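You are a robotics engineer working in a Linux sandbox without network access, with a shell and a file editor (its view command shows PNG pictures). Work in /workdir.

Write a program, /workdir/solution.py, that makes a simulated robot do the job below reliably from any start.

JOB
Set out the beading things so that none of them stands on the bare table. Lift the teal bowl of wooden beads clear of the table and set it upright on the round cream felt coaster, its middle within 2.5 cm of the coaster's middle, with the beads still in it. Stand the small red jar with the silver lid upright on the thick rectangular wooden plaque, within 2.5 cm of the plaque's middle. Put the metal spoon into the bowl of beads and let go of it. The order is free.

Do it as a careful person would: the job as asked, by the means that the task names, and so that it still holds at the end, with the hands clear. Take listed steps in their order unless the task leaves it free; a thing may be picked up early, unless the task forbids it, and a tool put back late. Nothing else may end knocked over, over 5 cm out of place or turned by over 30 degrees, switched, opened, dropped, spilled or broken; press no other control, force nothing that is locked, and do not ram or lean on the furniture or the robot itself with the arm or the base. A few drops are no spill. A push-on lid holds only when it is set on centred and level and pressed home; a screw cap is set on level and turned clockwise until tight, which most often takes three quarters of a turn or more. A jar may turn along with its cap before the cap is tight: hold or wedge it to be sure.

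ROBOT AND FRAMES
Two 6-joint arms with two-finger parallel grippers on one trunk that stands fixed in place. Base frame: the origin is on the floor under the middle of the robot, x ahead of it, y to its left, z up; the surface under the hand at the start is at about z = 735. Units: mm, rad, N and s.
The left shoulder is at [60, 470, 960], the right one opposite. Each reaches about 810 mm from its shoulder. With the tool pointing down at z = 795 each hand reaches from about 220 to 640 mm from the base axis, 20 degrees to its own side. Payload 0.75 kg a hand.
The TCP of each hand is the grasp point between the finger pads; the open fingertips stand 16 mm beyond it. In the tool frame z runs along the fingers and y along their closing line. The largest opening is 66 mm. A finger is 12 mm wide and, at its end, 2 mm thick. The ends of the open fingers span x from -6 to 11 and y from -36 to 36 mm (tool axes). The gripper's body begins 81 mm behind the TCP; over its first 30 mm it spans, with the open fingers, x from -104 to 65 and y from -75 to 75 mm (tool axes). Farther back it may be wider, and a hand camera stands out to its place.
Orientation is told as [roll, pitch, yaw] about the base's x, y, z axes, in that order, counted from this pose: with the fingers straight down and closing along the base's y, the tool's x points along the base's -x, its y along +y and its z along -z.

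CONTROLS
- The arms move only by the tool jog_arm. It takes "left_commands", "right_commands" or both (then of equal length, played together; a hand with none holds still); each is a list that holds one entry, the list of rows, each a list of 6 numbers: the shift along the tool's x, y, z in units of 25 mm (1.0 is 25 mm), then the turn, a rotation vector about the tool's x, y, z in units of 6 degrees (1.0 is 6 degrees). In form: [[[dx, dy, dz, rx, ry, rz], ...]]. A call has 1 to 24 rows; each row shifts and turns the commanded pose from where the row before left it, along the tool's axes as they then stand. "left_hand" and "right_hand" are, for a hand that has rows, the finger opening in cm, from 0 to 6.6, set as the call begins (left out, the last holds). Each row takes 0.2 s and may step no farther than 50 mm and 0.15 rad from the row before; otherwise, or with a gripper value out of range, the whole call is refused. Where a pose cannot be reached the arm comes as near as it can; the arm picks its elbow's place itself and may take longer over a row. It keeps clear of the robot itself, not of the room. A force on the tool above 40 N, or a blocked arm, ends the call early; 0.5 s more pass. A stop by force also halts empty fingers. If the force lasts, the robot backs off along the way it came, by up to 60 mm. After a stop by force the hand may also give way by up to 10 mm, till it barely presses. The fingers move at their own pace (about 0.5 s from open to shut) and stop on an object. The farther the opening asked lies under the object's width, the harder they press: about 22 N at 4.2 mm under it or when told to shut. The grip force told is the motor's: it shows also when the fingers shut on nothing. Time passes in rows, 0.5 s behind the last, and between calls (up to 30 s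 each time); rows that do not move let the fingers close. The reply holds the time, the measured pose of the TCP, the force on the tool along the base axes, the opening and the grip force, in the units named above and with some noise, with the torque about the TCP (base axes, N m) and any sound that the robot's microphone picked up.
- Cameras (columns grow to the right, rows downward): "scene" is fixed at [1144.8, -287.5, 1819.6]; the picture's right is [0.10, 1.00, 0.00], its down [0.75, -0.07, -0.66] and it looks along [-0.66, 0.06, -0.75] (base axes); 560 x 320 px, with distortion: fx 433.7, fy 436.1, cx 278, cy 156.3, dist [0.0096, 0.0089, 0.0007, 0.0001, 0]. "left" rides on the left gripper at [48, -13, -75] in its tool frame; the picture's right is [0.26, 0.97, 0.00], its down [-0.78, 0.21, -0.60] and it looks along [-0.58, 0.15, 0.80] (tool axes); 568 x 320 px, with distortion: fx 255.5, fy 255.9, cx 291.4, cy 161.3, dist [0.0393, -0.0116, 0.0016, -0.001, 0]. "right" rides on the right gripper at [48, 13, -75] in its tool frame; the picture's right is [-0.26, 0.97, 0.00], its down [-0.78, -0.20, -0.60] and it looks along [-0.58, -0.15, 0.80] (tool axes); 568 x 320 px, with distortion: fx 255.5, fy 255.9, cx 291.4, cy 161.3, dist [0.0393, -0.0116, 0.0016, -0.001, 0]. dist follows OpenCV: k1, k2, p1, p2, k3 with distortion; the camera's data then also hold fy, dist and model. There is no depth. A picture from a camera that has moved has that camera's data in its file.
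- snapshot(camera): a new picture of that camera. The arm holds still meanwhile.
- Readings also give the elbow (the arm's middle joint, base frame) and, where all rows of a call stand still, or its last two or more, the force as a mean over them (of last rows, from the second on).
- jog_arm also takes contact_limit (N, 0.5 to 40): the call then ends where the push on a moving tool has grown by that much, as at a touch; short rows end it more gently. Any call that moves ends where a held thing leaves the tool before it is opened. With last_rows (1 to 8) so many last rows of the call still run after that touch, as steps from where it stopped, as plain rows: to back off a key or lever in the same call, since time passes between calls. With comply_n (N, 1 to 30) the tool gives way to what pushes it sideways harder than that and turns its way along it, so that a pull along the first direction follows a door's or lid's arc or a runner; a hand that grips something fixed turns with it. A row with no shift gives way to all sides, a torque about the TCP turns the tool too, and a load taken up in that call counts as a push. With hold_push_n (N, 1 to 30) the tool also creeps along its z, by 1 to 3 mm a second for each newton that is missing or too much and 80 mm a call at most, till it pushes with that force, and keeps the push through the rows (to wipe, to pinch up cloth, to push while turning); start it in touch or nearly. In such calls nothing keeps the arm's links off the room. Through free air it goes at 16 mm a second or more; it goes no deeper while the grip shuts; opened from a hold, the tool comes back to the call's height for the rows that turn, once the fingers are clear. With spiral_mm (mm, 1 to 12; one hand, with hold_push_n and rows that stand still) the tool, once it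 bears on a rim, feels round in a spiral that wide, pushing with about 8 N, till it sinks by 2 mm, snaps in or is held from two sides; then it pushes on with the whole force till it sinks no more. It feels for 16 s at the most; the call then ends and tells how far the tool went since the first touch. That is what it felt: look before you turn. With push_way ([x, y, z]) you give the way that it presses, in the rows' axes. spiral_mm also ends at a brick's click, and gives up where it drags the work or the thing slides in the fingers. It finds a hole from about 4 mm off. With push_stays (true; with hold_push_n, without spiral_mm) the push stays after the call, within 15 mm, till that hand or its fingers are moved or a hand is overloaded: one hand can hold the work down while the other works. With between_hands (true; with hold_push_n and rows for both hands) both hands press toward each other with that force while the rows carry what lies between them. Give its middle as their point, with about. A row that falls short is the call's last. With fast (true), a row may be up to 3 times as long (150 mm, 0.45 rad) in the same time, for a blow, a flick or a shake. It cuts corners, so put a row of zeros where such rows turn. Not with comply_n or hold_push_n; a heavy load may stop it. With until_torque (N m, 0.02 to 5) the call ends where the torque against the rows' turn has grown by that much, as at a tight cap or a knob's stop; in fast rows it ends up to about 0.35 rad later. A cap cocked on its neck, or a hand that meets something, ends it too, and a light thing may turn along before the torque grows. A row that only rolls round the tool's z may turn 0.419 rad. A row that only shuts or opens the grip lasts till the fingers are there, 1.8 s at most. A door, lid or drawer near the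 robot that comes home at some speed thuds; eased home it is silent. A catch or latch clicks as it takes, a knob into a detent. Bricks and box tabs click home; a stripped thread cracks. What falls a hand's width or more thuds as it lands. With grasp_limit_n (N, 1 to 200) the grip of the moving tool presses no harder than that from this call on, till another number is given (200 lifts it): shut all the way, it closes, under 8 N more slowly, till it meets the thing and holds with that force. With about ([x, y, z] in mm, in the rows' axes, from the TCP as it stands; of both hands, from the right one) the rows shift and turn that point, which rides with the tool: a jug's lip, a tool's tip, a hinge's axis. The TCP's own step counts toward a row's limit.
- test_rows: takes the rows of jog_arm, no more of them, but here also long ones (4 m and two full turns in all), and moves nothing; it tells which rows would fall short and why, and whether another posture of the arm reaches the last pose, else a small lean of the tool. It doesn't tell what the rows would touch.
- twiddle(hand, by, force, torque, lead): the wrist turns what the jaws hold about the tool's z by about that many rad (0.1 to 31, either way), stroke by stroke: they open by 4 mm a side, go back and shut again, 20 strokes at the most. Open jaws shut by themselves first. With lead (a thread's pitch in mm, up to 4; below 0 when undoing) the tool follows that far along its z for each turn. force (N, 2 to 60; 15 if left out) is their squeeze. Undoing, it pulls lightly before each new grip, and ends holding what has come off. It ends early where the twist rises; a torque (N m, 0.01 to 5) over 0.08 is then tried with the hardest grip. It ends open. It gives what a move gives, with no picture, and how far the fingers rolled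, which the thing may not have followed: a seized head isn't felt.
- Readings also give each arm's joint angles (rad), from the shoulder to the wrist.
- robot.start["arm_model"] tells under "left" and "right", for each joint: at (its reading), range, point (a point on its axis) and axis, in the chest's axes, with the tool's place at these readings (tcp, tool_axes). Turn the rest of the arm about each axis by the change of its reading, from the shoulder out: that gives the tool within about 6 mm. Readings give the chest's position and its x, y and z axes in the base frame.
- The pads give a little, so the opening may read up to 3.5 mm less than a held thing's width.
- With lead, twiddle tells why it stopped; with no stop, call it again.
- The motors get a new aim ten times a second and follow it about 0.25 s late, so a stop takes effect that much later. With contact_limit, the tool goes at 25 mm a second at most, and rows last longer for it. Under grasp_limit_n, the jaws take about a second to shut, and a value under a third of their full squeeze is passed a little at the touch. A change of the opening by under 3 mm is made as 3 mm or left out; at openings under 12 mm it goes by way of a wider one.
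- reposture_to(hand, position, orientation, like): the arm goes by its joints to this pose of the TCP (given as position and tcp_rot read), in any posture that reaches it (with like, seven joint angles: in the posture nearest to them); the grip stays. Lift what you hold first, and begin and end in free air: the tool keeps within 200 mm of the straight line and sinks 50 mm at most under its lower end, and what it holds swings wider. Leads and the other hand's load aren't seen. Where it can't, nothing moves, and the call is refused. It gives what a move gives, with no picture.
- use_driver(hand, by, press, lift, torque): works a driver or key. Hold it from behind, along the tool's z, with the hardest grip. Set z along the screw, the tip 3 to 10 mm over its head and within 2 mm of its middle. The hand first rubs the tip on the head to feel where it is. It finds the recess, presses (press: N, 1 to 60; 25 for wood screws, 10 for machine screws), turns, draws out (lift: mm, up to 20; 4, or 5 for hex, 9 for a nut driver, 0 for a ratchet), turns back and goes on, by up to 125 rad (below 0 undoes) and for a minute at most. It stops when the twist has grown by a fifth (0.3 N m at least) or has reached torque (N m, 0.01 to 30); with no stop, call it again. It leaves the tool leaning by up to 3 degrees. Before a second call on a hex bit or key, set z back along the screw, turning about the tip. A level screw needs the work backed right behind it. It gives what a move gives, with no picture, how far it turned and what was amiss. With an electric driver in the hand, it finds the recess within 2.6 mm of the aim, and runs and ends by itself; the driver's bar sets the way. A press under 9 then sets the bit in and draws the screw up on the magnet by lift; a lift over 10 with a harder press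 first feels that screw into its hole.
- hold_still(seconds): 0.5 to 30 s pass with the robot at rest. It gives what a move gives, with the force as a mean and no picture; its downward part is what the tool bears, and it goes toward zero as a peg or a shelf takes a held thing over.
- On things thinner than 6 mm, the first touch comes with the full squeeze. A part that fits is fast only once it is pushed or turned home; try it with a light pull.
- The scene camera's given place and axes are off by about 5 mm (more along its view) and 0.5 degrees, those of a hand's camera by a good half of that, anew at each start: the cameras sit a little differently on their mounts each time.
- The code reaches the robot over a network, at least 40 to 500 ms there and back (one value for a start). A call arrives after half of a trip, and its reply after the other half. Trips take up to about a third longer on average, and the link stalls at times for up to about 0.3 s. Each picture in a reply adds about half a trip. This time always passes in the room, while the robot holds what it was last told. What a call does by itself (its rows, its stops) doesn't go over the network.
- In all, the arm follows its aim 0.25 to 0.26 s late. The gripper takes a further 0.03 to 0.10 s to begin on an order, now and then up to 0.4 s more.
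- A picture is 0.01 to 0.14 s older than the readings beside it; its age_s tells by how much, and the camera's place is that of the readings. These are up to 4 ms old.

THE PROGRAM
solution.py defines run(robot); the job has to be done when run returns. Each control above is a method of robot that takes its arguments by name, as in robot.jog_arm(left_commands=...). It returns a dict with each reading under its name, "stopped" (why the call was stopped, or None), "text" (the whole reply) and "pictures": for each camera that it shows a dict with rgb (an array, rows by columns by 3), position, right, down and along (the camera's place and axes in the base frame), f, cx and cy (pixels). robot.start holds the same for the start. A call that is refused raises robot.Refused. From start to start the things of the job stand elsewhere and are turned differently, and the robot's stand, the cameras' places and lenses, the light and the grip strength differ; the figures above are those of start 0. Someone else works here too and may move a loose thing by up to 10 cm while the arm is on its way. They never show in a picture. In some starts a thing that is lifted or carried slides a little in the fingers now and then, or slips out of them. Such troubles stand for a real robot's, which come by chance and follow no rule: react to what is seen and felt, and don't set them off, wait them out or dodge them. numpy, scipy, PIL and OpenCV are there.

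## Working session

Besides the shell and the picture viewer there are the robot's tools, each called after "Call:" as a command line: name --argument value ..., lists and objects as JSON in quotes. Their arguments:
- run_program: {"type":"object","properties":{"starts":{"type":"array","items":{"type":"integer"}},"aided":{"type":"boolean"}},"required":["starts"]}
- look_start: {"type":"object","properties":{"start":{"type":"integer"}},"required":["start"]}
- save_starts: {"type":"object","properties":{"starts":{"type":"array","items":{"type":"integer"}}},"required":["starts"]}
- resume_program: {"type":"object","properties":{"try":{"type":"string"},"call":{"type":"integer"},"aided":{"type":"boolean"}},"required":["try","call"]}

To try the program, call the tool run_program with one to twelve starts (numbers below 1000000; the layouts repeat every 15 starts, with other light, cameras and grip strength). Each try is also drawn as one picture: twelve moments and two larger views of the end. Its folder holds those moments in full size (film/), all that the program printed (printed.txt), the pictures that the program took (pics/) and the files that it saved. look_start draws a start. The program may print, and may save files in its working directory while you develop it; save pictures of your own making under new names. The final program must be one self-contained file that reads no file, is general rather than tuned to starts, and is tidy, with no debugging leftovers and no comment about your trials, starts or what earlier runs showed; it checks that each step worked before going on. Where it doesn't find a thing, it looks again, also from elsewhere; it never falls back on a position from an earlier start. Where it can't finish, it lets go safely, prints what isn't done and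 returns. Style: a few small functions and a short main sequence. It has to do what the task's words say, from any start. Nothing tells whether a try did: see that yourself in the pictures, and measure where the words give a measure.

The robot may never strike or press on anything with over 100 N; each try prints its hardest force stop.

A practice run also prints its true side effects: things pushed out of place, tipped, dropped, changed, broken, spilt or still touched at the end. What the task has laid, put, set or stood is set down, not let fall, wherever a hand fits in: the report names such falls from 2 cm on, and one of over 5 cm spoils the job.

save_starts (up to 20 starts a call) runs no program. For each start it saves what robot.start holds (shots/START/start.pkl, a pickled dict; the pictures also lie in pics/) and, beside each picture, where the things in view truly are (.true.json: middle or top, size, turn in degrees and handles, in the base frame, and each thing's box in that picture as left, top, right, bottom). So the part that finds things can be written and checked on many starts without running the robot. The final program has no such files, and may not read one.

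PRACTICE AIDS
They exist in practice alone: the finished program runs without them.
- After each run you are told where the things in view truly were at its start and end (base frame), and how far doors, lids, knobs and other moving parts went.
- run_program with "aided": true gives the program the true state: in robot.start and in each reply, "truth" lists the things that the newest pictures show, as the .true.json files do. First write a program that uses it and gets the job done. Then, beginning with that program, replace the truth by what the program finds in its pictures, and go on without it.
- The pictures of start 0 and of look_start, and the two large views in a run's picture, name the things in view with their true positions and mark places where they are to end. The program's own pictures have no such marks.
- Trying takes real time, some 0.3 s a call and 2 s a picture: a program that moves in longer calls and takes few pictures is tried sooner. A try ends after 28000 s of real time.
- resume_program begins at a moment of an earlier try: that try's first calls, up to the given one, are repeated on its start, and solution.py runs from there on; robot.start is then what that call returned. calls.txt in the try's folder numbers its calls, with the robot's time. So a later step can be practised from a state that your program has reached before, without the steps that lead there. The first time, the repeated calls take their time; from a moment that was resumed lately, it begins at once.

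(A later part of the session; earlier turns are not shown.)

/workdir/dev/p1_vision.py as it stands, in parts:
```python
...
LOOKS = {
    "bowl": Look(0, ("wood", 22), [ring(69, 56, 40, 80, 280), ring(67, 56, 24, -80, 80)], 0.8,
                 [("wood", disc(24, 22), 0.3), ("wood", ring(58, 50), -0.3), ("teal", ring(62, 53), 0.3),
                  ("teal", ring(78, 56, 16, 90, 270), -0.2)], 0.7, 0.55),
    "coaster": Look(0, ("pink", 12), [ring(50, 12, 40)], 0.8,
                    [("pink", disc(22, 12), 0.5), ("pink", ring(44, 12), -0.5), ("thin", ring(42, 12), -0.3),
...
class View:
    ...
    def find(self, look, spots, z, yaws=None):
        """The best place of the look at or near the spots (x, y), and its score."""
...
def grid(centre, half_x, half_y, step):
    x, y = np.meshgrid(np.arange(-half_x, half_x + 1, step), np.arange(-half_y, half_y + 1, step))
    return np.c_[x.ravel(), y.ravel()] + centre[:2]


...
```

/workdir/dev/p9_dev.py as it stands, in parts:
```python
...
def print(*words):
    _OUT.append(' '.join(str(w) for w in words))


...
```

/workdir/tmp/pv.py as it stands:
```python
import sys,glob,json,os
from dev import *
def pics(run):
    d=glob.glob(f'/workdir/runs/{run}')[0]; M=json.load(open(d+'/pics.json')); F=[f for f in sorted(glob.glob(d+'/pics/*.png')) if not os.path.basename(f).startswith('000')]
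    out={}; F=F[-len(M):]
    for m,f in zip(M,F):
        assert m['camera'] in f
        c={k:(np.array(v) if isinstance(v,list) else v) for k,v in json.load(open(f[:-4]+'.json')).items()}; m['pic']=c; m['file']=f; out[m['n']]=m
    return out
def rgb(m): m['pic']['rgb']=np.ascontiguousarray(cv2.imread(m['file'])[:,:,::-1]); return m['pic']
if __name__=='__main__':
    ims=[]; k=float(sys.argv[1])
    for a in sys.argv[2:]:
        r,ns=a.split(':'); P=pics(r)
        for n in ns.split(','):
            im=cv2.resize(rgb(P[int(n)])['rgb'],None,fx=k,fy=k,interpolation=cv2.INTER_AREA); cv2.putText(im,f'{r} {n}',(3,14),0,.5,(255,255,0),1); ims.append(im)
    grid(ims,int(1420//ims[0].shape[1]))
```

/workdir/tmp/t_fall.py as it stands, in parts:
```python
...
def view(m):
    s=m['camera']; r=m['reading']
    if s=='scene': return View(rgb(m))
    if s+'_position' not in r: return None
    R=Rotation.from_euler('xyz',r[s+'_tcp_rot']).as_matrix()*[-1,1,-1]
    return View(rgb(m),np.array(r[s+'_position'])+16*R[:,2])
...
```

```bash
cd /workdir; cat dev/p3_job.py; cat dev/p9_dev.py; cat dev/build.py
```

```text
# ---------------------------------------------------------------- acting

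DRAG_OVER = 18
PAIRS = ["plaque", "jar", "bowl", "coaster"]
PARTNER = {"plaque": "jar", "jar": "plaque", "fallen jar": "plaque", "bowl": "coaster", "coaster": "bowl"}


class Trouble(Exception):
    """A step did not go as planned: look again and start it anew."""


class Arm:
    def __init__(self, robot, side):
        self.robot, self.side, self.reading = robot, side, robot.start
        out = np.sign(SHOULDER[side][1])
        self.home = np.r_[330, out * 446, 1070, 0, rad(-25), out * rad(-20)]
        self.lookout = np.r_[330, out * 170, 1070, 0, rad(5), out * rad(-20)]

    @property
    def pose(self):
        yaw, roll, pitch = Rotation.from_euler("xyz", self.reading[self.side + "_tcp_rot"]).as_euler("ZXY")
        return np.r_[self.reading[self.side + "_position"], roll, pitch, yaw]

    @property
    def width(self):
        return self.reading[self.side + "_grip_width"]

    def holds(self, grip):
        return grip.held[0] < self.width < grip.held[1] and self.reading[self.side + "_grip_force"] > 8

    def jog(self, rows, **options):
        try:
            self.reading = self.robot.jog_arm(**{self.side + "_commands": [rows.tolist()]}, **options)
        except self.robot.Refused as refusal:
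            raise Trouble(refusal)
        if self.reading["stopped"]:
            raise Trouble(self.reading["stopped"])

    def grip(self, opening):
        """Sets the fingers. A stop by force halts them, so that is tried again."""
        for _ in range(3):
            with suppress(Trouble):
                return self.jog(np.zeros((4, 6)), **{self.side + "_hand": opening / 10})
        raise Trouble("the fingers do not move")

    def follow(self, path, pace=20, **options):
        """Runs through the poses, at up to pace mm a row."""
        poses = [self.pose]
        for goal in path:
            change = abs(polar(self.side, goal) - polar(self.side, poses[-1]))
            count = max(np.linalg.norm((goal - poses[-1])[:3]) / pace, (change[0] + change[3:].sum()) / 0.13)
            poses.extend(between(self.side, poses[-1], goal, int(count) + 1)[1:])
        axes = tool_axes(poses)
        inward = axes[:-1].transpose(0, 2, 1)
        rows = np.hstack([np.einsum("nij,nj->ni", inward, np.diff(poses, axis=0)[:, :3]) / 25,
                          Rotation.from_matrix(inward @ axes[1:]).as_rotvec() / rad(6)])
        for part in np.array_split(rows, (len(rows) + 23) // 24):
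            self.jog(part, **options)

    def move(self, goal, within):
        """Goes to a near pose, and makes up for what the joints' friction swallows."""
        for _ in range(4):
            if np.linalg.norm((goal - self.pose)[:3]) < within:
                return
            self.follow([goal], 12)
        if np.linalg.norm((goal - self.pose)[:3]) > within + 8:
            raise Trouble("the hand did not arrive")

    def travel(self, goal, places, load=None, within=10):
        if np.linalg.norm((goal - self.pose)[:3]) > within:
            self.follow(route(self.side, self.pose, goal, places, load)[1:], 20 if load else 35)
            self.move(goal, within)

    def step(self, over, rise):
        """A short step up or down that also steers the hand over a pose."""
        error = np.r_[(over - self.pose)[:2], 0, wrap(over - self.pose)[3:]]
        self.follow([raised(self.pose + 0.4 * error, rise)])

    def lower(self, goal, beyond):
        """Steps down over the goal till something bears the hand, or it is that far beyond the goal."""
        heights, forces = [self.pose[2]], []
        while heights[-1] > goal[2] - beyond and len(heights) < 60:
            self.step(goal, -3)
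            heights.append(self.pose[2])
            if heights[0] - heights[-1] > 4 or len(heights) > 9:  # the joints' slack is taken up
                forces.append(self.reading[self.side + "_wrist_force"][2])
                steps, push = (3, 7) if heights[-1] < goal[2] + 8 else (8, 14)
                stalled = len(forces) > steps and heights[-1 - steps] - heights[-1] < 0.8 * steps
                if stalled or forces[-1] > np.median(forces) + push:
                    break
        log("lower", np.round(np.array(heights[-7:]) - goal[2], 1), np.array(forces[-5:]), np.median(forces), len(heights))  # DEV

    def withdraw(self):
        """Rises straight up till the fingers are above the things."""
        start = self.pose
        for _ in range(24):
            if self.pose[2] < TABLE + 110:
                self.step(start, 7)

    def view(self):
        picture = self.robot.snapshot(camera=self.side)["pictures"][self.side]
        return View(picture, backed(self.pose, -16)[:3])


class Room:
    """Where the things are, as far as the cameras have shown."""

    def __init__(self, robot):
        self.robot, self.arms = robot, {side: Arm(robot, side) for side in SHOULDER}
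        self.places, self.scene = {}, View(robot.start["pictures"]["scene"])
        self.offset, self.offsets = np.zeros(4), []  # from the scene camera's reckoning to a hand's; all seen so far
        self.refuted = {name: [] for name in LOOKS}  # places at which a close look did not show the thing
        self.setbacks, self.spoon_plan = 0, None  # the plan by which the spoon was last carried to the bowl

    def paired(self, name, within):
        """True if the jar or the bowl stands on its base, or if the base bears it, within that distance."""
        partner = self.places.get(PARTNER.get(name))
        return name in self.places and partner is not None and apart(self.places[name], partner) < within

    def undone(self):
        spoon_in = "handle" in self.places
        done = {"fallen jar" if "fallen jar" in self.places else "jar": self.paired("jar", 17),
                "bowl": self.paired("bowl", 19 if spoon_in else 15), "spoon": spoon_in}
        return [name for name in done if not done[name]]

    def covers_base(self, name):
        return self.paired(name, BULK[name][0][0] + 45)

    def missing(self, names):
        return [name for name in names if not {name, "fallen " + name} & set(self.places)]

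    def search(self, view, name):
        """The best place of a thing in a view, on the table or on its base, and its score."""
        spots = grid(self.places[name], 128, 128, 4) if name in self.places else WORKTOP
        if view.fingertips is not None:
            spots = spots[np.hypot(*(spots - view.fingertips[:2]).T) < 430]
        others = without(self.places, name, "handle")
        for other, place in without(others, PARTNER.get(name)).items():
            spots = spots[np.hypot(*(spots - place[:2]).T) > BULK[other][0][0] - 5]
        if name == "spoon":
            view = view.blanked((place, *cylinder) for other, place in others.items() for cylinder in BULK[other][:2])
        place, score = view.find(LOOKS[name], spots, self.places[name][2] if name in self.places else TABLE)
        if place is not None and name in HANDLING and name in PARTNER:
            base = PARTNER[name]
            place[2] = TABLE + BULK[base][0][1] * (base in self.places and apart(place, self.places[base]) < 55)
            place, score = view.near(name, place, 24)
        log("search", name, place, round(score, 2))  # DEV
        return place, score

    def note(self, view, names):
        """Finds the things in a view. A known one counts as moved only where it shows clearly better elsewhere."""
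        moved = False
        for name in names:
            look, known = LOOKS[name], self.places.get(name)
            place, score = self.search(view, name)
            doubted = place is None or any(apart(place, spot) < 30 for spot in self.refuted[name])
            if known is None and score > look.least * (1.1 if doubted else max(0.8, 1 - 0.04 * self.setbacks)):
                self.places[name] = place
            elif known is not None and score > look.least and name == "bowl" and apart(place, known) < 40:
                self.places[name] = place  # the same camera has shown the coaster, so this tells best how well it sits
            elif known is not None and score > max(look.least, view.match(look, np.r_[known, 0, 0][None])[0] + 0.15):
                turned = name == "spoon" and abs(wrap(place - known)[3]) > 0.2
                if turned or apart(place, known) > (40 if self.paired(name, 17) else 10):
                    self.forget(name)
                    self.places[name], moved = place, True
            if name == "jar" and self.missing([name]) and self.setbacks:
                self.note(view, ["fallen jar"])
        return moved

    def forget(self, name):
        self.places = without(self.places, name, "handle" if name == "bowl" else name)

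    def glance(self, *names):
        """Takes a scene picture. True if one of the things has moved."""
        picture = self.robot.snapshot(camera="scene")["pictures"]["scene"]
        self.scene = View({**picture, "position": picture["position"] + self.offset[:3]})
        return self.note(self.scene, names)

    def sight(self, arm, name, place, reach):
        """The thing's place as the hand's camera shows it, within reach of where it is expected."""
        found, score = arm.view().near(name, place, reach)
        log("sight", name, found, round(score, 2))  # DEV
        if score < LOOKS[name].faint:
            self.forget(name)
            self.refuted[name].append(place)
            raise Trouble(f"the {name} is not where it should be")
        return found

    def align(self, offset):
        """Takes another offset of the scene camera's reckoning, and shifts all places along."""
        step = (offset - self.offset) * [1, 1, 0, 0]
        self.places = {name: place + step for name, place in self.places.items()}
        self.offset = self.offset + step

    def park(self):
        for arm in self.arms.values():
            arm.withdraw()
            arm.travel(arm.home, self.places, within=25)
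            if arm.width < 60:
                arm.grip(66)

    def look_around(self, names):
        """Looks with the hands' cameras for what the scene camera does not show clearly."""
        left, right = self.arms.values()
        for arm, pose in ((left, left.home), (left, left.lookout), (right, right.lookout), (right, right.home)):
            if self.missing(names) and (pose is arm.lookout or names == ["caddy"]):
                arm.travel(pose + [0, 0, 0, 0, 0, 0.4 * np.sin(2 * self.setbacks)], self.places, within=25)
                scenes = [self.scene]
                self.glance(*self.missing(names))
                sought = self.missing(names)
                self.note(arm.view(), sought)
                for name in set(sought) & set(self.places):  # even a faint trace in a scene picture is more exact
                    traces = [scene.near(name, self.places[name], 48) for scene in (*scenes, self.scene)]
                    place, score = max(traces, key=lambda trace: trace[1])
                    log("trace", name, place, round(score, 2))  # DEV
                    if score > LOOKS[name].faint:
                        self.places[name] = place
                self.park()

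    def peek(self):
        """Looks for the spoon's handle on the bowl's rim, from over where it was let go."""
        plan, (bowl, pose) = self.spoon_plan, goal_of(self.spoon_plan, self.places)
        arm, yaw = self.arms[plan.side], plan.put_yaw + 0.6 * np.sin(2 * len(self.refuted["handle"]))
        rim = np.r_[bowl[:2] - 70 * np.array([np.cos(yaw), np.sin(yaw)]), bowl[2], yaw]
        arm.travel(viewpoint(pose, bowl, FAR), self.places)
        with suppress(Trouble):
            self.places["handle"] = self.sight(arm, "handle", rim, 30)
        self.park()

    def survey(self):
        """With the hands out of the way, looks for all things."""
        if self.offsets:
            self.align(np.mean(self.offsets, axis=0))
        self.park()
        self.forget("fallen jar")
        self.glance(*self.missing(["caddy"]))
        self.look_around(["caddy"])
        self.note(self.scene, PAIRS)
        self.look_around(PAIRS)
        if "handle" not in self.places:
            self.note(self.scene, ["spoon"])
        if self.spoon_plan and self.missing(["bowl", "spoon", "handle"]) == ["spoon", "handle"]:
            self.peek()
        if "handle" not in self.places:
            self.look_around(["spoon"])


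def best_plan(room, name):
    """The way to the thing's base; or to a free spot, if the move is easier in two grips."""
    places = room.places
    plan, spots = choose(name, places, whim=room.setbacks), free_spots(name, places)
    if plan.cost > 12 and len(spots):
        first = choose(name, places, spots, whim=room.setbacks)
        second = choose(name, {**places, name: np.r_[first.spot[:3], first.put_yaw]})
        if first.cost + second.cost + 3 < plan.cost:
            plan = first
    if name == "spoon" and plan.cost > DRAG_OVER:
        plan = min(plan, choose_drag(places, room.setbacks), key=lambda plan: plan.cost)
    log("plan", plan.name, plan.side, round(plan.cost, 1), plan.grip.pose[:3], np.degrees([*plan.grip.pose[3:], plan.pick_yaw or 0, plan.put_yaw or 0]), plan.spot, "off", room.offset)  # DEV
    return plan


def prepare(room):
    """Plans the next move, and makes it exact by a close look at the base with the hand that is to do it."""
    limit = INFEASIBLE * (1.5 if room.setbacks else 1)
    plans = (best_plan(room, name) for name in room.undone() if not room.missing([name, HANDLING[name].base]))
    plan = next((plan for plan in plans if plan.cost < limit), None)
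    if plan is None:
        raise Trouble("what is left is out of sight or out of reach")
    if plan.spot is None and not room.covers_base(plan.name):
        arm, (place, pose) = room.arms[plan.side], goal_of(plan, room.places)
        arm.travel(viewpoint(pose, place, NEAR), room.places)
        room.align(room.offset + room.sight(arm, HANDLING[plan.name].base, place, 42) - place)
        room.offsets.append(room.offset)
        if strain(plan.side, raised(goal_of(plan, room.places)[1], HOVER), {}) > limit:
            raise Trouble("the base is farther off than it seemed")
    return plan


def goal_of(plan, places):
    """The place on which the thing is to be set, and the hand's pose that does so."""
    handling = HANDLING[plan.name]
    place, rest = (places[handling.base], handling.rest) if plan.spot is None else (plan.spot, (0, 0, 0, 0))
    return place, holding(place, plan.put_yaw, plan.grip.pose, rest)[0, 0]


def take(room, arm, plan):
    """Closes in on the thing under the hand's camera and grips it. Returns the hand's pose."""
    name, place = plan.name, room.places[plan.name]

    def pose():
        return holding(place, place[3] if LOOKS[name].period else plan.pick_yaw, plan.grip.pose)[0, 0]

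    arm.travel(viewpoint(pose(), place, FAR), room.places)
    place = room.sight(arm, name, place, 48)
    room.offsets.append(room.offset + np.clip(place - room.places[name], -20, 20))
    arm.move(viewpoint(pose(), place, NEAR), within=6)
    place = room.sight(arm, name, place, 18)
    if room.covers_base(name):
        room.align(room.offset + place - room.places[name])
    if strain(arm.side, pose(), room.places, (name, "coaster", "plaque"), opening=plan.grip.opening) > 1.5 * INFEASIBLE:
        raise Trouble(f"the {name} is not where this grip fits")
    arm.grip(plan.grip.opening)
    arm.move(raised(pose(), NEAR), within=6)
    if name == "spoon":
        tilt = abs(np.sin(plan.grip.pose[3]))
        arm.lower(raised(pose(), (plan.grip.opening / 2 + 5) * tilt), 18)  # till the lower finger meets the table
        if plan.grip.held:
            arm.grip(plan.grip.opening - 18)
            arm.step(arm.pose, 2 - 12 * tilt)
    else:
        arm.lower(pose(), -1.5)
        if arm.pose[2] > pose()[2] + 20:
            raise Trouble(f"the fingers have landed on the {name}")
    log("grasp", name, pose(), arm.pose - pose())  # DEV
    arm.grip(0)
    return pose()


def deliver(room, arm, plan):
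    """Lifts the gripped thing, carries it over its goal and sets it down."""
    name = plan.name

    def check_grip():
        if not arm.holds(plan.grip):
            raise Trouble(f"the {name} is not in the fingers")

    check_grip()
    arm.move(raised(arm.pose, CARRY), within=6)
    for _ in range(3):
        check_grip()
        pose = goal_of(plan, room.places)[1]
        arm.travel(raised(pose, HOVER), room.places, plan, within=5)
        if not room.glance(HANDLING[name].base):
            break
    check_grip()
    arm.lower(pose, 3 if name == "spoon" and plan.spot is None else 12)
    log("put", name, pose, arm.pose - pose)  # DEV


def put_back(room, arm, plan, pose):
    """After a mishap, sets what the hand still holds down where it was taken, or else where it is."""
    with suppress(Trouble):
        if apart(arm.pose, pose) > 30:
            arm.travel(raised(pose, HOVER), room.places, plan)
    with suppress(Trouble):
        arm.lower(np.r_[arm.pose[:2], pose[2], arm.pose[3:]], 12)


def transfer(room, plan):
    """Moves a thing as planned, lets go of it and looks where it came to rest."""
    name, arm = plan.name, room.arms[plan.side]
    pose = take(room, arm, plan)
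    try:
        deliver(room, arm, plan)
    except Trouble:
        if arm.width > 0.8 and arm.pose[2] > pose[2] + 20:
            put_back(room, arm, plan, pose)
        raise
    finally:
        room.forget(name)
        if name == "spoon":
            room.spoon_plan = plan if plan.spot is None else None
        if arm.width > 0.8:
            arm.grip(plan.grip.opening)
    arm.withdraw()
    if name != "spoon":
        place = np.r_[goal_of(plan, room.places)[0][:3], plan.put_yaw]
        if plan.spot is None:
            name, place[2] = PARTNER[PARTNER[name]], TABLE + BULK[PARTNER[name]][0][1]
        arm.move(viewpoint(arm.pose, place, 15), within=15)
        room.places[name] = room.sight(arm, name, place, 36)


def drag(room, plan):
    """Draws the spoon over the table toward the robot, bearing lightly on its head."""
    arm = room.arms[plan.side]
    take(room, arm, plan)
    room.forget("spoon")
    arm.follow([drawn(arm.pose)], 6, hold_push_n=3, push_way=(-tool_axes(arm.pose)[2]).tolist())


def run(robot):
    room = Room(robot)
    room.note(room.scene, ["caddy", *PAIRS])
    for _ in range(20):
        try:
            room.survey()
            if not room.undone():
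                return
            plan = prepare(room)
            (transfer if plan.grip.held else drag)(room, plan)
        except Trouble as trouble:
            print("Trying again:", trouble)
            room.setbacks += 1
    with suppress(Trouble):
        room.park()
    print("Not done:", ", ".join(room.undone()))


# ---- development hooks
import json, time as _time
_LOG, _TRUTH, _PICS = [], {}, []
_NM = {'wood bead bowl': 'bowl', 'bead jar': 'jar', 'wool coaster': 'coaster', 'wooden plaque': 'plaque', 'bead spoon': 'spoon', 'turning tool caddy basket': 'caddy'}
np.set_printoptions(precision=2, suppress=True, linewidth=250)


_OUT, _print = [], print


def print(*words):
    _OUT.append(' '.join(str(w) for w in words))


def log(*words):
    extra = ''
    words = [w.replace('fallen jar', 'Fjar') if isinstance(w, str) else w for w in words]
    _TRUTH.update({'Fjar': _TRUTH['jar']} if 'jar' in _TRUTH else {})
    if words[0] in ('sight', 'search', 'trace') and words[2] is not None and words[1] in _TRUTH:
        t = _TRUTH[words[1]]
        extra = f" err {np.round(words[2][:2] - t['centre'][:2], 1)} z {words[2][2] - t.get('foot_top_z', [735])[0]:.1f} tyaw {t.get('yaw')}"
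    print(*words, extra)


class _Proxy:
    def __init__(self, robot):
        self._robot, self.start, self.Refused, self.n, self.last = robot, robot.start, robot.Refused, 0, robot.start
        if 'scene' not in (robot.start.get('pictures') or {}):
            self.start = {**robot.start, 'pictures': robot.snapshot(camera='scene')['pictures']}
        self._see(robot.start)

    def _see(self, reply):
        for t in reply.get('truth') or []:
            if t['name'] in _NM:
                n = _NM[t['name']]
                old = _TRUTH.get(n)
                if old and np.hypot(*np.subtract(t['centre'], old['centre'])[:2]) > 25 and not any(
                        self.last.get(s + '_grip_force', 0) > 8 or reply.get(s + '_grip_force', 0) > 8 for s in ('left', 'right')):
                    print('MOVED', n, old['centre'], t['centre'], old.get('yaw'), t.get('yaw'))
                _TRUTH[n] = t
        return reply

    def snapshot(self, camera):
        self.n += 1
        reply = self._see(self._robot.snapshot(camera=camera))
        _PICS.append(dict(n=self.n, camera=camera, truth=dict(_TRUTH), seen=[_NM[t['name']] for t in reply.get('truth') or [] if t['name'] in _NM],
                          reading={k: v for k, v in self.last.items() if k.endswith(('position', 'tcp_rot', 'width', 'grip_force'))}))
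        print(f"#{self.n} snap {camera}", {k: (*[int(x) for x in v['centre']], v.get('tilt')) for k, v in _TRUTH.items() if k not in ('caddy', 'Fjar')} if camera == 'scene' else '')
        return reply

    def jog_arm(self, **kw):
        self.n += 1
        reply = self.last = self._see(self._robot.jog_arm(**kw))
        s = 'left' if 'left_commands' in kw else 'right'
        held = ''
        if reply[s + '_grip_force'] > 8:
            p = np.array(reply[s + '_position'])
            near = min((k for k in ('jar', 'bowl', 'spoon') if k in _TRUTH), key=lambda k: np.linalg.norm(_TRUTH[k]['centre'] - p), default=None)
            if near:
                R = Rotation.from_euler('xyz', reply[s + '_tcp_rot']).as_matrix() * [-1, 1, -1]
                held = f"HELD {near} {np.round(R.T @ (_TRUTH[near]['centre'] - p))} tilt {_TRUTH[near].get('tilt')}"
        sound = [f'{k}={v}' for k, v in reply.items() if 'sound' in k or 'hear' in k]
        print(f"  #{self.n} {s[0]} t{reply['clock']} n{len(kw[s + '_commands'][0])}", reply[s + '_position'], np.degrees(reply[s + '_tcp_rot']).round().astype(int),
              'F', reply[s + '_wrist_force'], 'w', reply[s + '_grip_width'], reply[s + '_grip_force'], held, *sound, 'STOP ' + reply['stopped'] if reply['stopped'] else '')
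        return reply


_run = run
_init = Room.__init__


def _seeded(self, robot):
    _init(self, robot)
    if robot.start.get('clock', 0) > 5 and _SEED:
        robot.snapshot('scene')
        for n, z in (('jar', 751), ('plaque', 735), ('bowl', 747), ('coaster', 735)):
            self.places[n] = np.r_[_TRUTH[n]['centre'][:2], z, rad(_TRUTH[n].get('yaw', 0))]


_SEED = True
Room.__init__ = _seeded


def run(robot):
    try:
        _run(_Proxy(robot))
    finally:
        json.dump(_PICS, open('pics.json', 'w'), default=lambda o: np.asarray(o).tolist())
        open('log.txt', 'w').write('\n'.join(_OUT))


_TIP = True
_deliver = deliver


def deliver(room, arm, plan):
    global _TIP
    if _TIP and plan.name == 'jar':
        _TIP = False
        random = np.random.default_rng(int(room.places['jar'][0] * 1000))
        here, there = arm.pose, room.places['plaque']
        arm.move(raised(here, 40), 6)
        spot = here[:2] + (there[:2] - here[:2]) * random.uniform(0, 0.4)
        arm.move(np.r_[spot, here[2] + 40, 0, here[4] + rad(60), here[5] + random.uniform(-2, 2)], 6)
        arm.move(raised(arm.pose, -35), 6)
        arm.grip(66)
        raise Trouble('TEST: jar laid down')
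    _deliver(room, arm, plan)
import sys
final = len(sys.argv) > 1
s = ''.join(open(f'/workdir/dev/{p}.py').read() for p in ('p0_head', 'p1_vision', 'p2_plan', 'p3_job'))
if final: s = ''.join(l for l in s.splitlines(True) if not l.rstrip().endswith('# DEV'))
else: s += open('/workdir/dev/p9_dev.py').read()
open('/workdir/solution.py', 'w').write(s)
print(len(s.splitlines()), 'lines')
```

```bash
cd /workdir; sed -i 's/^_TIP = True/_TIP = False/' dev/p9_dev.py; python dev/build.py; cd tmp; python pv.py 1 028_start5:59,61,71,210,219,243; ls ../runs | tail; grep -n "sight\|plan\|Trying\|put \|grasp" ../runs/028_start5/log.txt | cut -c1-200 | head -120
```

```text
1002 lines
025_start104
025_start106
025_start107
026_start104
027_start104
028_start0
028_start3
028_start5
028_start7
028_start8
15:plan jar right 1.9 [ 3.88  0.   40.51] [  0. -15.   0. 135.  60.] None off [0. 0. 0. 0.] 
18:sight plaque [ 532.22 -279.67  735.      0.19] 1.14  err [-4.8  1.3] z 0.0 tyaw 17.0
21:sight jar [ 273.98 -401.51  735.      0.39] 0.87  err [-4.  13.5] z 0.0 tyaw 141.0
25:sight jar [ 277.03 -406.46  735.      0.39] 0.92  err [-1.   8.5] z 0.0 tyaw 141.0
49:grasp jar [ 274.29 -403.71  775.51    0.     -0.26    2.36] [-1.19 -0.49 -1.61  0.   -0.   -0.  ] 
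60:Trying again: TEST: jar laid down
81:plan Fjar right 3.2 [-4.  0. 25.] [  0.    22.5    0.    60.39 345.  ] [ 400. -150.  735.    0.] off [0.38 4.69 0.   0.  ] 
84:sight Fjar [ 308.   -334.93  735.      1.04] 0.5  err [-12.    5.1] z 12.0 tyaw -26.0
87:sight Fjar [ 312.53 -339.23  735.      1.02] 0.49  err [-7.5  0.8] z 12.0 tyaw -26.0
88:Trying again: the fallen jar is not where it should be
103:plan Fjar right 3.9 [-4.  0. 25.] [ 0.   30.    0.   60.37 15.  ] [ 350. -200.  735.    0.] off [-3.71  4.07  0.    0.  ] 
106:sight Fjar [ 307.   -336.62  735.      1.04] 0.54  err [-13.    3.4] z 12.0 tyaw -26.0
109:sight Fjar [ 311.16 -340.13  735.      1.01] 0.56  err [-8.8 -0.1] z 12.0 tyaw -26.0
132:grasp Fjar [ 309.04 -343.52  760.      0.      0.52    1.01] [-0.84 -0.28  0.5   0.    0.    0.  ] 
155:put Fjar [ 346.14 -201.04  760.      0.      0.52    0.26] [ 0.26 -0.46  6.1  -0.    0.   -0.  ] 
174:sight Fjar [ 345.08 -197.1   735.      0.26] 1.07  err [-7.9  5.9] z 12.0 tyaw -72.0
184:plan Fjar right 3.7 [-4.  0. 25.] [  0.     0.     0.    20.87 105.  ] [ 400. -150.  735.    0.] off [-6.    3.32  0.    0.  ] 
187:sight Fjar [ 346.43 -199.12  735.      0.23] 0.98  err [-6.6  3.9] z 12.0 tyaw -72.0
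190:sight Fjar [ 352.57 -207.18  735.      0.24] 0.98  err [-0.4 -4.2] z 12.0 tyaw -72.0
213:grasp Fjar [ 348.68 -208.12  760.      0.      0.      0.24] [-1.18 -1.08  1.2  -0.    0.   -0.  ] 
238:put Fjar [ 401.04 -153.86  760.      0.      0.      1.83] [ 1.66  0.26 -0.1  -0.   -0.   -0.  ] 
258:sight Fjar [ 395.7  -143.55  735.      1.83] 0.95  err [-6.3 -0.5] z 11.0 tyaw 18.0
268:plan Fjar right 11.0 [-4.  0. 25.] [  0.    22.5  180.   290.09 270.  ] None off [-5.68  3.55  0.    0.  ] 
272:sight plaque [ 553.89 -275.4   735.      0.2 ] 1.08  err [16.9  5.6] z 0.0 tyaw 17.0
276:sight Fjar [ 385.94 -136.01  735.      4.98] 0.44  err [-16.1   7. ] z 11.0 tyaw 18.0
277:Trying again: the fallen jar is not where it should be
287:plan Fjar right 11.7 [-4.  0. 25.] [  0.    22.5  180.   290.15 270.  ] None off [-0.97  3.76  0.    0.  ] 
291:sight plaque [ 553.61 -275.32  735.      0.19] 1.08  err [16.6  5.7] z 0.0 tyaw 17.0
295:sight Fjar [ 385.81 -137.83  735.      4.99] 0.41  err [-16.2   5.2] z 11.0 tyaw 18.0
296:Trying again: the fallen jar is not where it should be
306:plan Fjar right 10.5 [-4.  0. 25.] [  0.    22.5  180.   290.19 270.  ] None off [2.35 3.93 0.   0.  ] 
310:sight plaque [ 553.25 -275.94  735.      0.2 ] 1.07  err [16.2  5.1] z 0.0 tyaw 17.0
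314:sight Fjar [ 385.36 -135.63  735.      4.99] 0.44  err [-16.6   7.4] z 11.0 tyaw 18.0
315:Trying again: the fallen jar is not where it should be
325:plan Fjar right 9.5 [-4.  0. 25.] [  0.    22.5  180.   290.06 270.  ] None off [4.79 3.97 0.   0.  ] 
329:sight plaque [ 553.54 -275.32  735.      0.21] 1.05  err [16.5  5.7] z 0.0 tyaw 17.0
333:sight Fjar [ 386.16 -134.73  735.      4.99] 0.39  err [-15.8   8.3] z 11.0 tyaw 18.0
334:Trying again: the fallen jar is not where it should be
344:plan Fjar right 4.5 [-4.  0. 25.] [  0.    -7.5    0.   290.21 120.  ] [ 400. -200.  735.    0.] off [6.73 4.08 0.   0.  ] 
348:sight Fjar [ 386.57 -149.1   735.      5.02] 0.47  err [-15.4  -6.1] z 11.0 tyaw 18.0
349:Trying again: the fallen jar is not where it should be
359:plan Fjar right 9.7 [-4.  0. 25.] [  0.    22.5  180.   290.17 270.  ] None off [6.73 4.08 0.   0.  ] 
363:sight plaque [ 552.62 -275.59  735.      0.2 ] 1.06  err [15.6  5.4] z 0.0 tyaw 17.0
367:sight Fjar [ 384.42 -136.28  735.      4.99] 0.44  err [-17.6   6.7] z 11.0 tyaw 18.0
368:Trying again: the fallen jar is not where it should be
378:plan Fjar right 3.8 [-4.  0. 25.] [  0.     0.   180.   290.07 195.  ] [ 400. -200.  735.    0.] off [8.19 4.13 0.   0.  ] 
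382:sight Fjar [ 387.21 -129.21  735.      4.99] 0.98  err [-14.8  13.8] z 11.0 tyaw 18.0
385:sight Fjar [ 392.58 -135.88  735.      4.96] 0.53  err [-9.4  7.1] z 11.0 tyaw 18.0
416:grasp Fjar [ 391.59 -132.    760.      0.      0.      1.82] [ 0.41  1.   -0.5  -0.   -0.    0.  ] 
444:put Fjar [ 403.86 -198.96  760.      0.      0.      0.26] [ 2.94  1.36 -3.2   0.01 -0.01 -0.  ] 
465:sight Fjar [ 393.07 -191.87  735.      3.42] 1.01  err [7.1 7.1] z 11.0 tyaw -70.0
474:plan Fjar right 1086.7 [-4.  0. 25.] [  0.    15.   180.    21.39 270.  ] None off [6.68 4.44 0.   0.  ] 
478:sight plaque [ 556.72 -270.36  735.      0.23] 0.75  err [19.7 10.6] z 0.0 tyaw 17.0
479:Trying again: the plaque is not where it should be
489:plan Fjar right 4.3 [-4.  0. 25.] [  0.     7.5  180.    21.57 195.  ] [ 400. -200.  735.    0.] off [6.68 4.44 0.   0.  ] 
493:sight Fjar [ 377.49 -194.96  735.      0.28] 1.05  err [-8.5  4. ] z 11.0 tyaw -70.0
497:sight Fjar [ 383.03 -206.85  735.      0.27] 0.84  err [-3.  -7.9] z 11.0 tyaw -70.0
525:grasp Fjar [ 379.17 -207.9   760.      0.      0.13   -2.88] [-0.07 -0.1   1.5   0.   -0.    0.  ] 
550:put Fjar [ 403.86 -198.96  760.      0.      0.13    0.26] [ 1.34  0.46  3.6   0.   -0.01  0.  ] 
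570:sight Fjar [ 394.74 -204.23  735.      3.42] 1.12  err [-7.3  1.8] z 10.0 tyaw 110.0
579:plan Fjar right 3.6 [-4.  0. 25.] [  0.     7.5    0.    16.37 330.  ] [ 350. -200.  735.    0.] off [5.56 4.48 0.   0.  ] 
582:sight Fjar [ 382.45 -205.99  735.      0.29] 1.01  err [-19.5   0. ] z 10.0 tyaw 110.0
585:sight Fjar [ 386.28 -212.61  735.      0.3 ] 0.76  err [-15.7  -6.6] z 10.0 tyaw 110.0
614:grasp Fjar [ 382.46 -213.78  760.      0.      0.13    0.3 ] [-1.96 -1.72 -0.6  -0.01  0.01 -0.01] 
642:put Fjar [ 346.54 -198.    760.      0.      0.13   -0.52] [ 1.76  0.7  -0.2   0.01 -0.   -0.  ] 
662:sight Fjar [ 344.82 -204.7   735.      5.73] 0.91  err [-19.2   3.3] z 6.0 tyaw 63.0
672:plan Fjar right 7.6 [-4.  0. 25.] [  0.    37.5  180.   330.81 120.  ] None off [4.59 4.55 0.   0.  ] 
676:sight plaque [ 518.46 -279.26  735.      0.26] 0.84  err [-18.5   1.7] z 0.0 tyaw 17.0
677:Trying again: the plaque is not where it should be
687:plan Fjar right 6.0 [-4.  0. 25.] [  0.   -37.5    0.   330.71 120.  ] None off [4.59 4.55 0.   0.  ] 
691:sight plaque [ 520.45 -289.8   735.      0.2 ] 0.94  err [-16.6  -8.8] z 0.0 tyaw 17.0
695:sight Fjar [ 345.24 -227.27  735.      5.74] 0.51  err [-18.8 -19.3] z 6.0 tyaw 63.0
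699:sight Fjar [ 350.86 -227.96  735.      5.71] 0.61  err [-13.1 -20. ] z 6.0 tyaw 63.0
723:grasp Fjar [ 347.5  -225.8   760.      0.     -0.65   -0.57] [-0.8   0.8  -1.4   0.    0.01  0.  ] 
753:put Fjar [ 520.45 -289.8   788.      0.      0.92    2.09] [ 2.75 -1.8   7.7  -0.01  0.01 -0.  ] 
768:sight jar None 0.0 
769:Trying again: the jar is not where it should be
779:plan Fjar right 3.3 [-4.  0. 25.] [  0.    30.   180.   309.61 270.  ] None off [2.75 1.85 0.   0.  ] 
783:sight Fjar [ 516.44 -269.39  751.      5.02] 0.69  err [-13.6   3.6] z 0.0 tyaw -128.0
786:sight Fjar [ 522.85 -275.3   751.      4.91] 0.74  err [-7.2 -2.3] z 0.0 tyaw -128.0
809:grasp Fjar [ 522.05 -271.38  776.      0.      0.52    1.77] [-0.35 -0.42  0.8   0.01  0.   -0.  ] 
833:put Fjar [ 536.73 -288.8   788.      0.     -1.05    1.57] [ 3.17  1.1  14.9  -0.01 -0.01 -0.  ] 
849:sight jar None 0.0 
850:Trying again: the jar is not where it should be
859:plan Fjar right 5.9 [-4.  0. 25.] [  0.    45.   180.   277.89 120.  ] None off [2.51 1.57 0.   0.  ] 
863:sight Fjar [ 491.62 -289.73  751.      4.75] 0.93  err [-18.4  -7.7] z 9.0 tyaw -175.0
866:sight Fjar [ 497.64 -292.53  751.      4.75] 0.94  err [-12.4 -10.5] z 9.0 tyaw -175.0
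889:grasp Fjar [ 497.5  -288.53  776.      0.      0.79    1.61] [-0.9  -0.57  0.3   0.01  0.    0.  ] 
917:put Fjar [ 525.15 -290.29  788.      0.     -0.79   -1.05] [ 2.35  0.69 -5.4   0.01 -0.    0.  ] 
934:sight jar [ 528.09 -290.05  751.      2.09] 0.6  err [-13.9 -10.1] z 0.0 tyaw -44.0
943:plan bowl right 0.7 [  0. -64.  43.] [16.  0.  0. 45. 30.] None off [1.64 1.05 0.   0.  ] 
946:sight coaster [ 404.35 -344.53  735.      0.13] 0.73  err [3.4 6.5] z 0.0 tyaw 100.0
949:sight bowl [288.13 -36.92 735.    -0.  ] 0.88  err [3.1 1.1] z 0.0 tyaw 135.0
952:sight bowl [289.95 -36.54 735.    -0.  ] 0.88  err [5.  1.5] z 0.0 tyaw 135.0
985:grasp bowl [335.21 -81.8  778.     0.28   0.     0.79] [-0.31 -0.8   1.5  -0.    0.01 -0.  ] 
1015:put bowl [ 436.35 -399.95  790.      0.28    0.      0.52] [ 1.35 -0.65 -2.2  -0.   -0.01  0.  ] 
1031:sight bowl [ 403.47 -345.02  747.      0.52] 0.9  err [6.5 6. ] z 0.0 tyaw 122.0
1040:plan spoon right 14.2 [-0.74 -2.45 13.02] [ 24.    27.     0.   274.22 105.  ] [ 350. -200.  735.    0.] off [2.18 1.24 0.   0.  ] 
1044:sight spoon [521.11  26.72 735.     4.76] 1.45  err [-5.9 -3.3] z 0.0 tyaw -85.0
1047:sight spoon [526.3   22.03 735.     4.77] 1.45  err [-0.7 -8. ] z 0.0 tyaw -85.0
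1072:grasp spoon [523.82  22.63 748.02   0.42   0.47  -1.52] [0.98 0.97 5.28 0.01 0.   0.  ] 
1094:put spoon [ 352.55 -200.08  748.02    0.42    0.47    1.83] [ 0.45 -0.42  7.28 -0.    0.01 -0.  ] 
```

View /workdir/tmp/m.png

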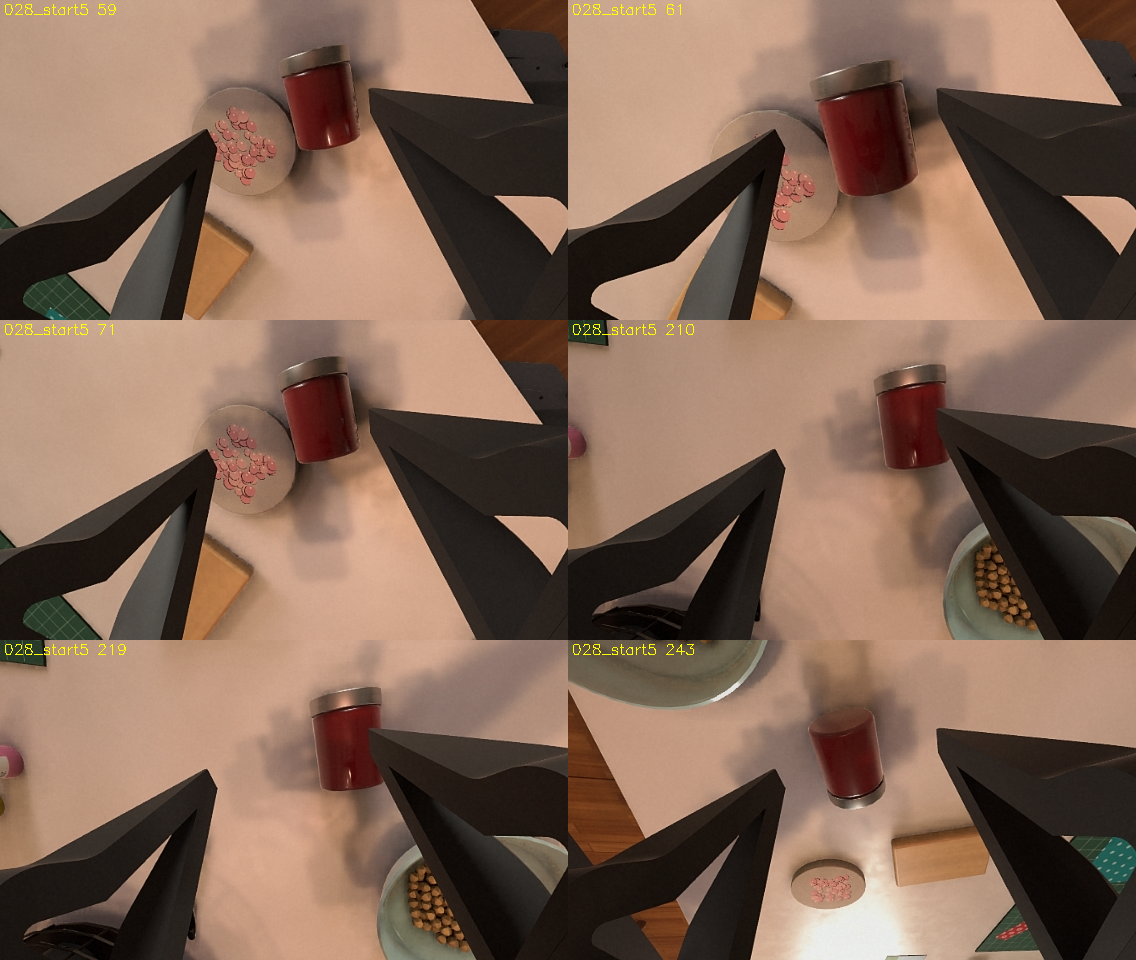

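```bash
cd /workdir/tmp; cat pv.py; cat t_fall.py; ls ../runs/028_start5 ../runs/028_start5/pics | head -30
```

```text
import sys,glob,json,os
from dev import *
def pics(run):
    d=glob.glob(f'/workdir/runs/{run}')[0]; M=json.load(open(d+'/pics.json')); F=[f for f in sorted(glob.glob(d+'/pics/*.png')) if not os.path.basename(f).startswith('000')]
    out={}; F=F[-len(M):]
    for m,f in zip(M,F):
        assert m['camera'] in f
        c={k:(np.array(v) if isinstance(v,list) else v) for k,v in json.load(open(f[:-4]+'.json')).items()}; m['pic']=c; m['file']=f; out[m['n']]=m
    return out
def rgb(m): m['pic']['rgb']=np.ascontiguousarray(cv2.imread(m['file'])[:,:,::-1]); return m['pic']
if __name__=='__main__':
    ims=[]; k=float(sys.argv[1])
    for a in sys.argv[2:]:
        r,ns=a.split(':'); P=pics(r)
        for n in ns.split(','):
            im=cv2.resize(rgb(P[int(n)])['rgb'],None,fx=k,fy=k,interpolation=cv2.INTER_AREA); cv2.putText(im,f'{r} {n}',(3,14),0,.5,(255,255,0),1); ims.append(im)
    grid(ims,int(1420//ims[0].shape[1]))
import sys,glob,os; sys.path.insert(0,'/workdir')
from pv import *
import solution as S
from solution import np,rad,View,Rotation,LOOKS
def view(m):
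    s=m['camera']; r=m['reading']
    if s=='scene': return View(rgb(m))
    if s+'_position' not in r: return None
    R=Rotation.from_euler('xyz',r[s+'_tcp_rot']).as_matrix()*[-1,1,-1]
    return View(rgb(m),np.array(r[s+'_position'])+16*R[:,2])
if __name__=='__main__':
  for pat in sys.argv[1:]:
   for d in sorted(glob.glob('/workdir/runs/'+pat)):
    P=pics(os.path.basename(d)); done=set()
    for n,m in P.items():
        T=m['truth']; r=m['reading']
        if 'jar' not in m['seen'] or any(r.get(s+'_grip_force',0)>8 for s in ('left','right')): continue
        t=T['jar']; c=np.array(t['centre']); s=m['camera']; fallen=t.get('tilt',0)>60
        if s!='scene' and (s+'_position' not in r or S.apart(r[s+'_position'],c)>(400 if fallen else 110)): continue
        if not fallen and c[2]>775: continue
        key=(s=='scene',*c) if s=='scene' else n
        if key in done: continue
        done.add(key); v=view(m); z=735 if t['foot_top_z'][0]<745 else 751
        a,sa=v.find(LOOKS['jar'],S.grid(c,48,48,3),z); b,sb=v.find(LOOKS['fallen jar'],S.grid(c,48,48,3),z)
        print('FALL' if fallen else 'up  ',d[14:],n,s,f'up {sa:.2f} fallen {sb:.2f}',*((np.round(b[:2]-c[:2]),round(np.degrees(b[3])%360),t['yaw'],f'dist {S.apart(r.get(s+"_position",c),c):.0f}') if fallen and b is not None else ()),flush=True)
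../runs/028_start5:
calls.txt
film
film.png
log.txt
pics
pics.json
printed.txt
solution.py

../runs/028_start5/pics:
000_left.json
000_left.png
000_right.json
000_right.png
000_scene.json
000_scene.png
006_scene.json
006_scene.png
009_right.json
009_right.png
011_right.json
011_right.png
015_right.json
015_right.png
071_scene.json
071_scene.png
074_right.json
074_right.png
076_right.json
```

```bash
cd /workdir/tmp; cat > t_hid.py <<'E'
from t_fall import *
ims=[]
for a in sys.argv[1:]:
    r,ns=a.split(':'); P=pics(r)
    for n in ns.split(','):
        m=P[int(n)]; v=view(m); im=m['pic']['rgb'].copy()
        im[v.hidden]=im[v.hidden]//2+np.array([0,0,120],np.uint8)
        ims.append(im)
        c=np.array(m['truth']['jar']['centre'])
        print(n, v.find(LOOKS['fallen jar'],S.grid(c,48,48,3),735)[1], v.find(LOOKS['jar'],S.grid(c,48,48,3),735)[1])
grid(ims,2)
E
python t_hid.py 028_start5:59,61,71,210,243,507
```

```text
59 0.4060897843611306 0.5099119894656367
61 0.305149799190735 0.43052951883316193
71 0.542839735963289 0.42051508201730636
210 0.5533913085236587 0.7607578240776053
243 0.6569689882296478 0.538664649379992
507 0.8759904228315173 0.5064787149467601
```

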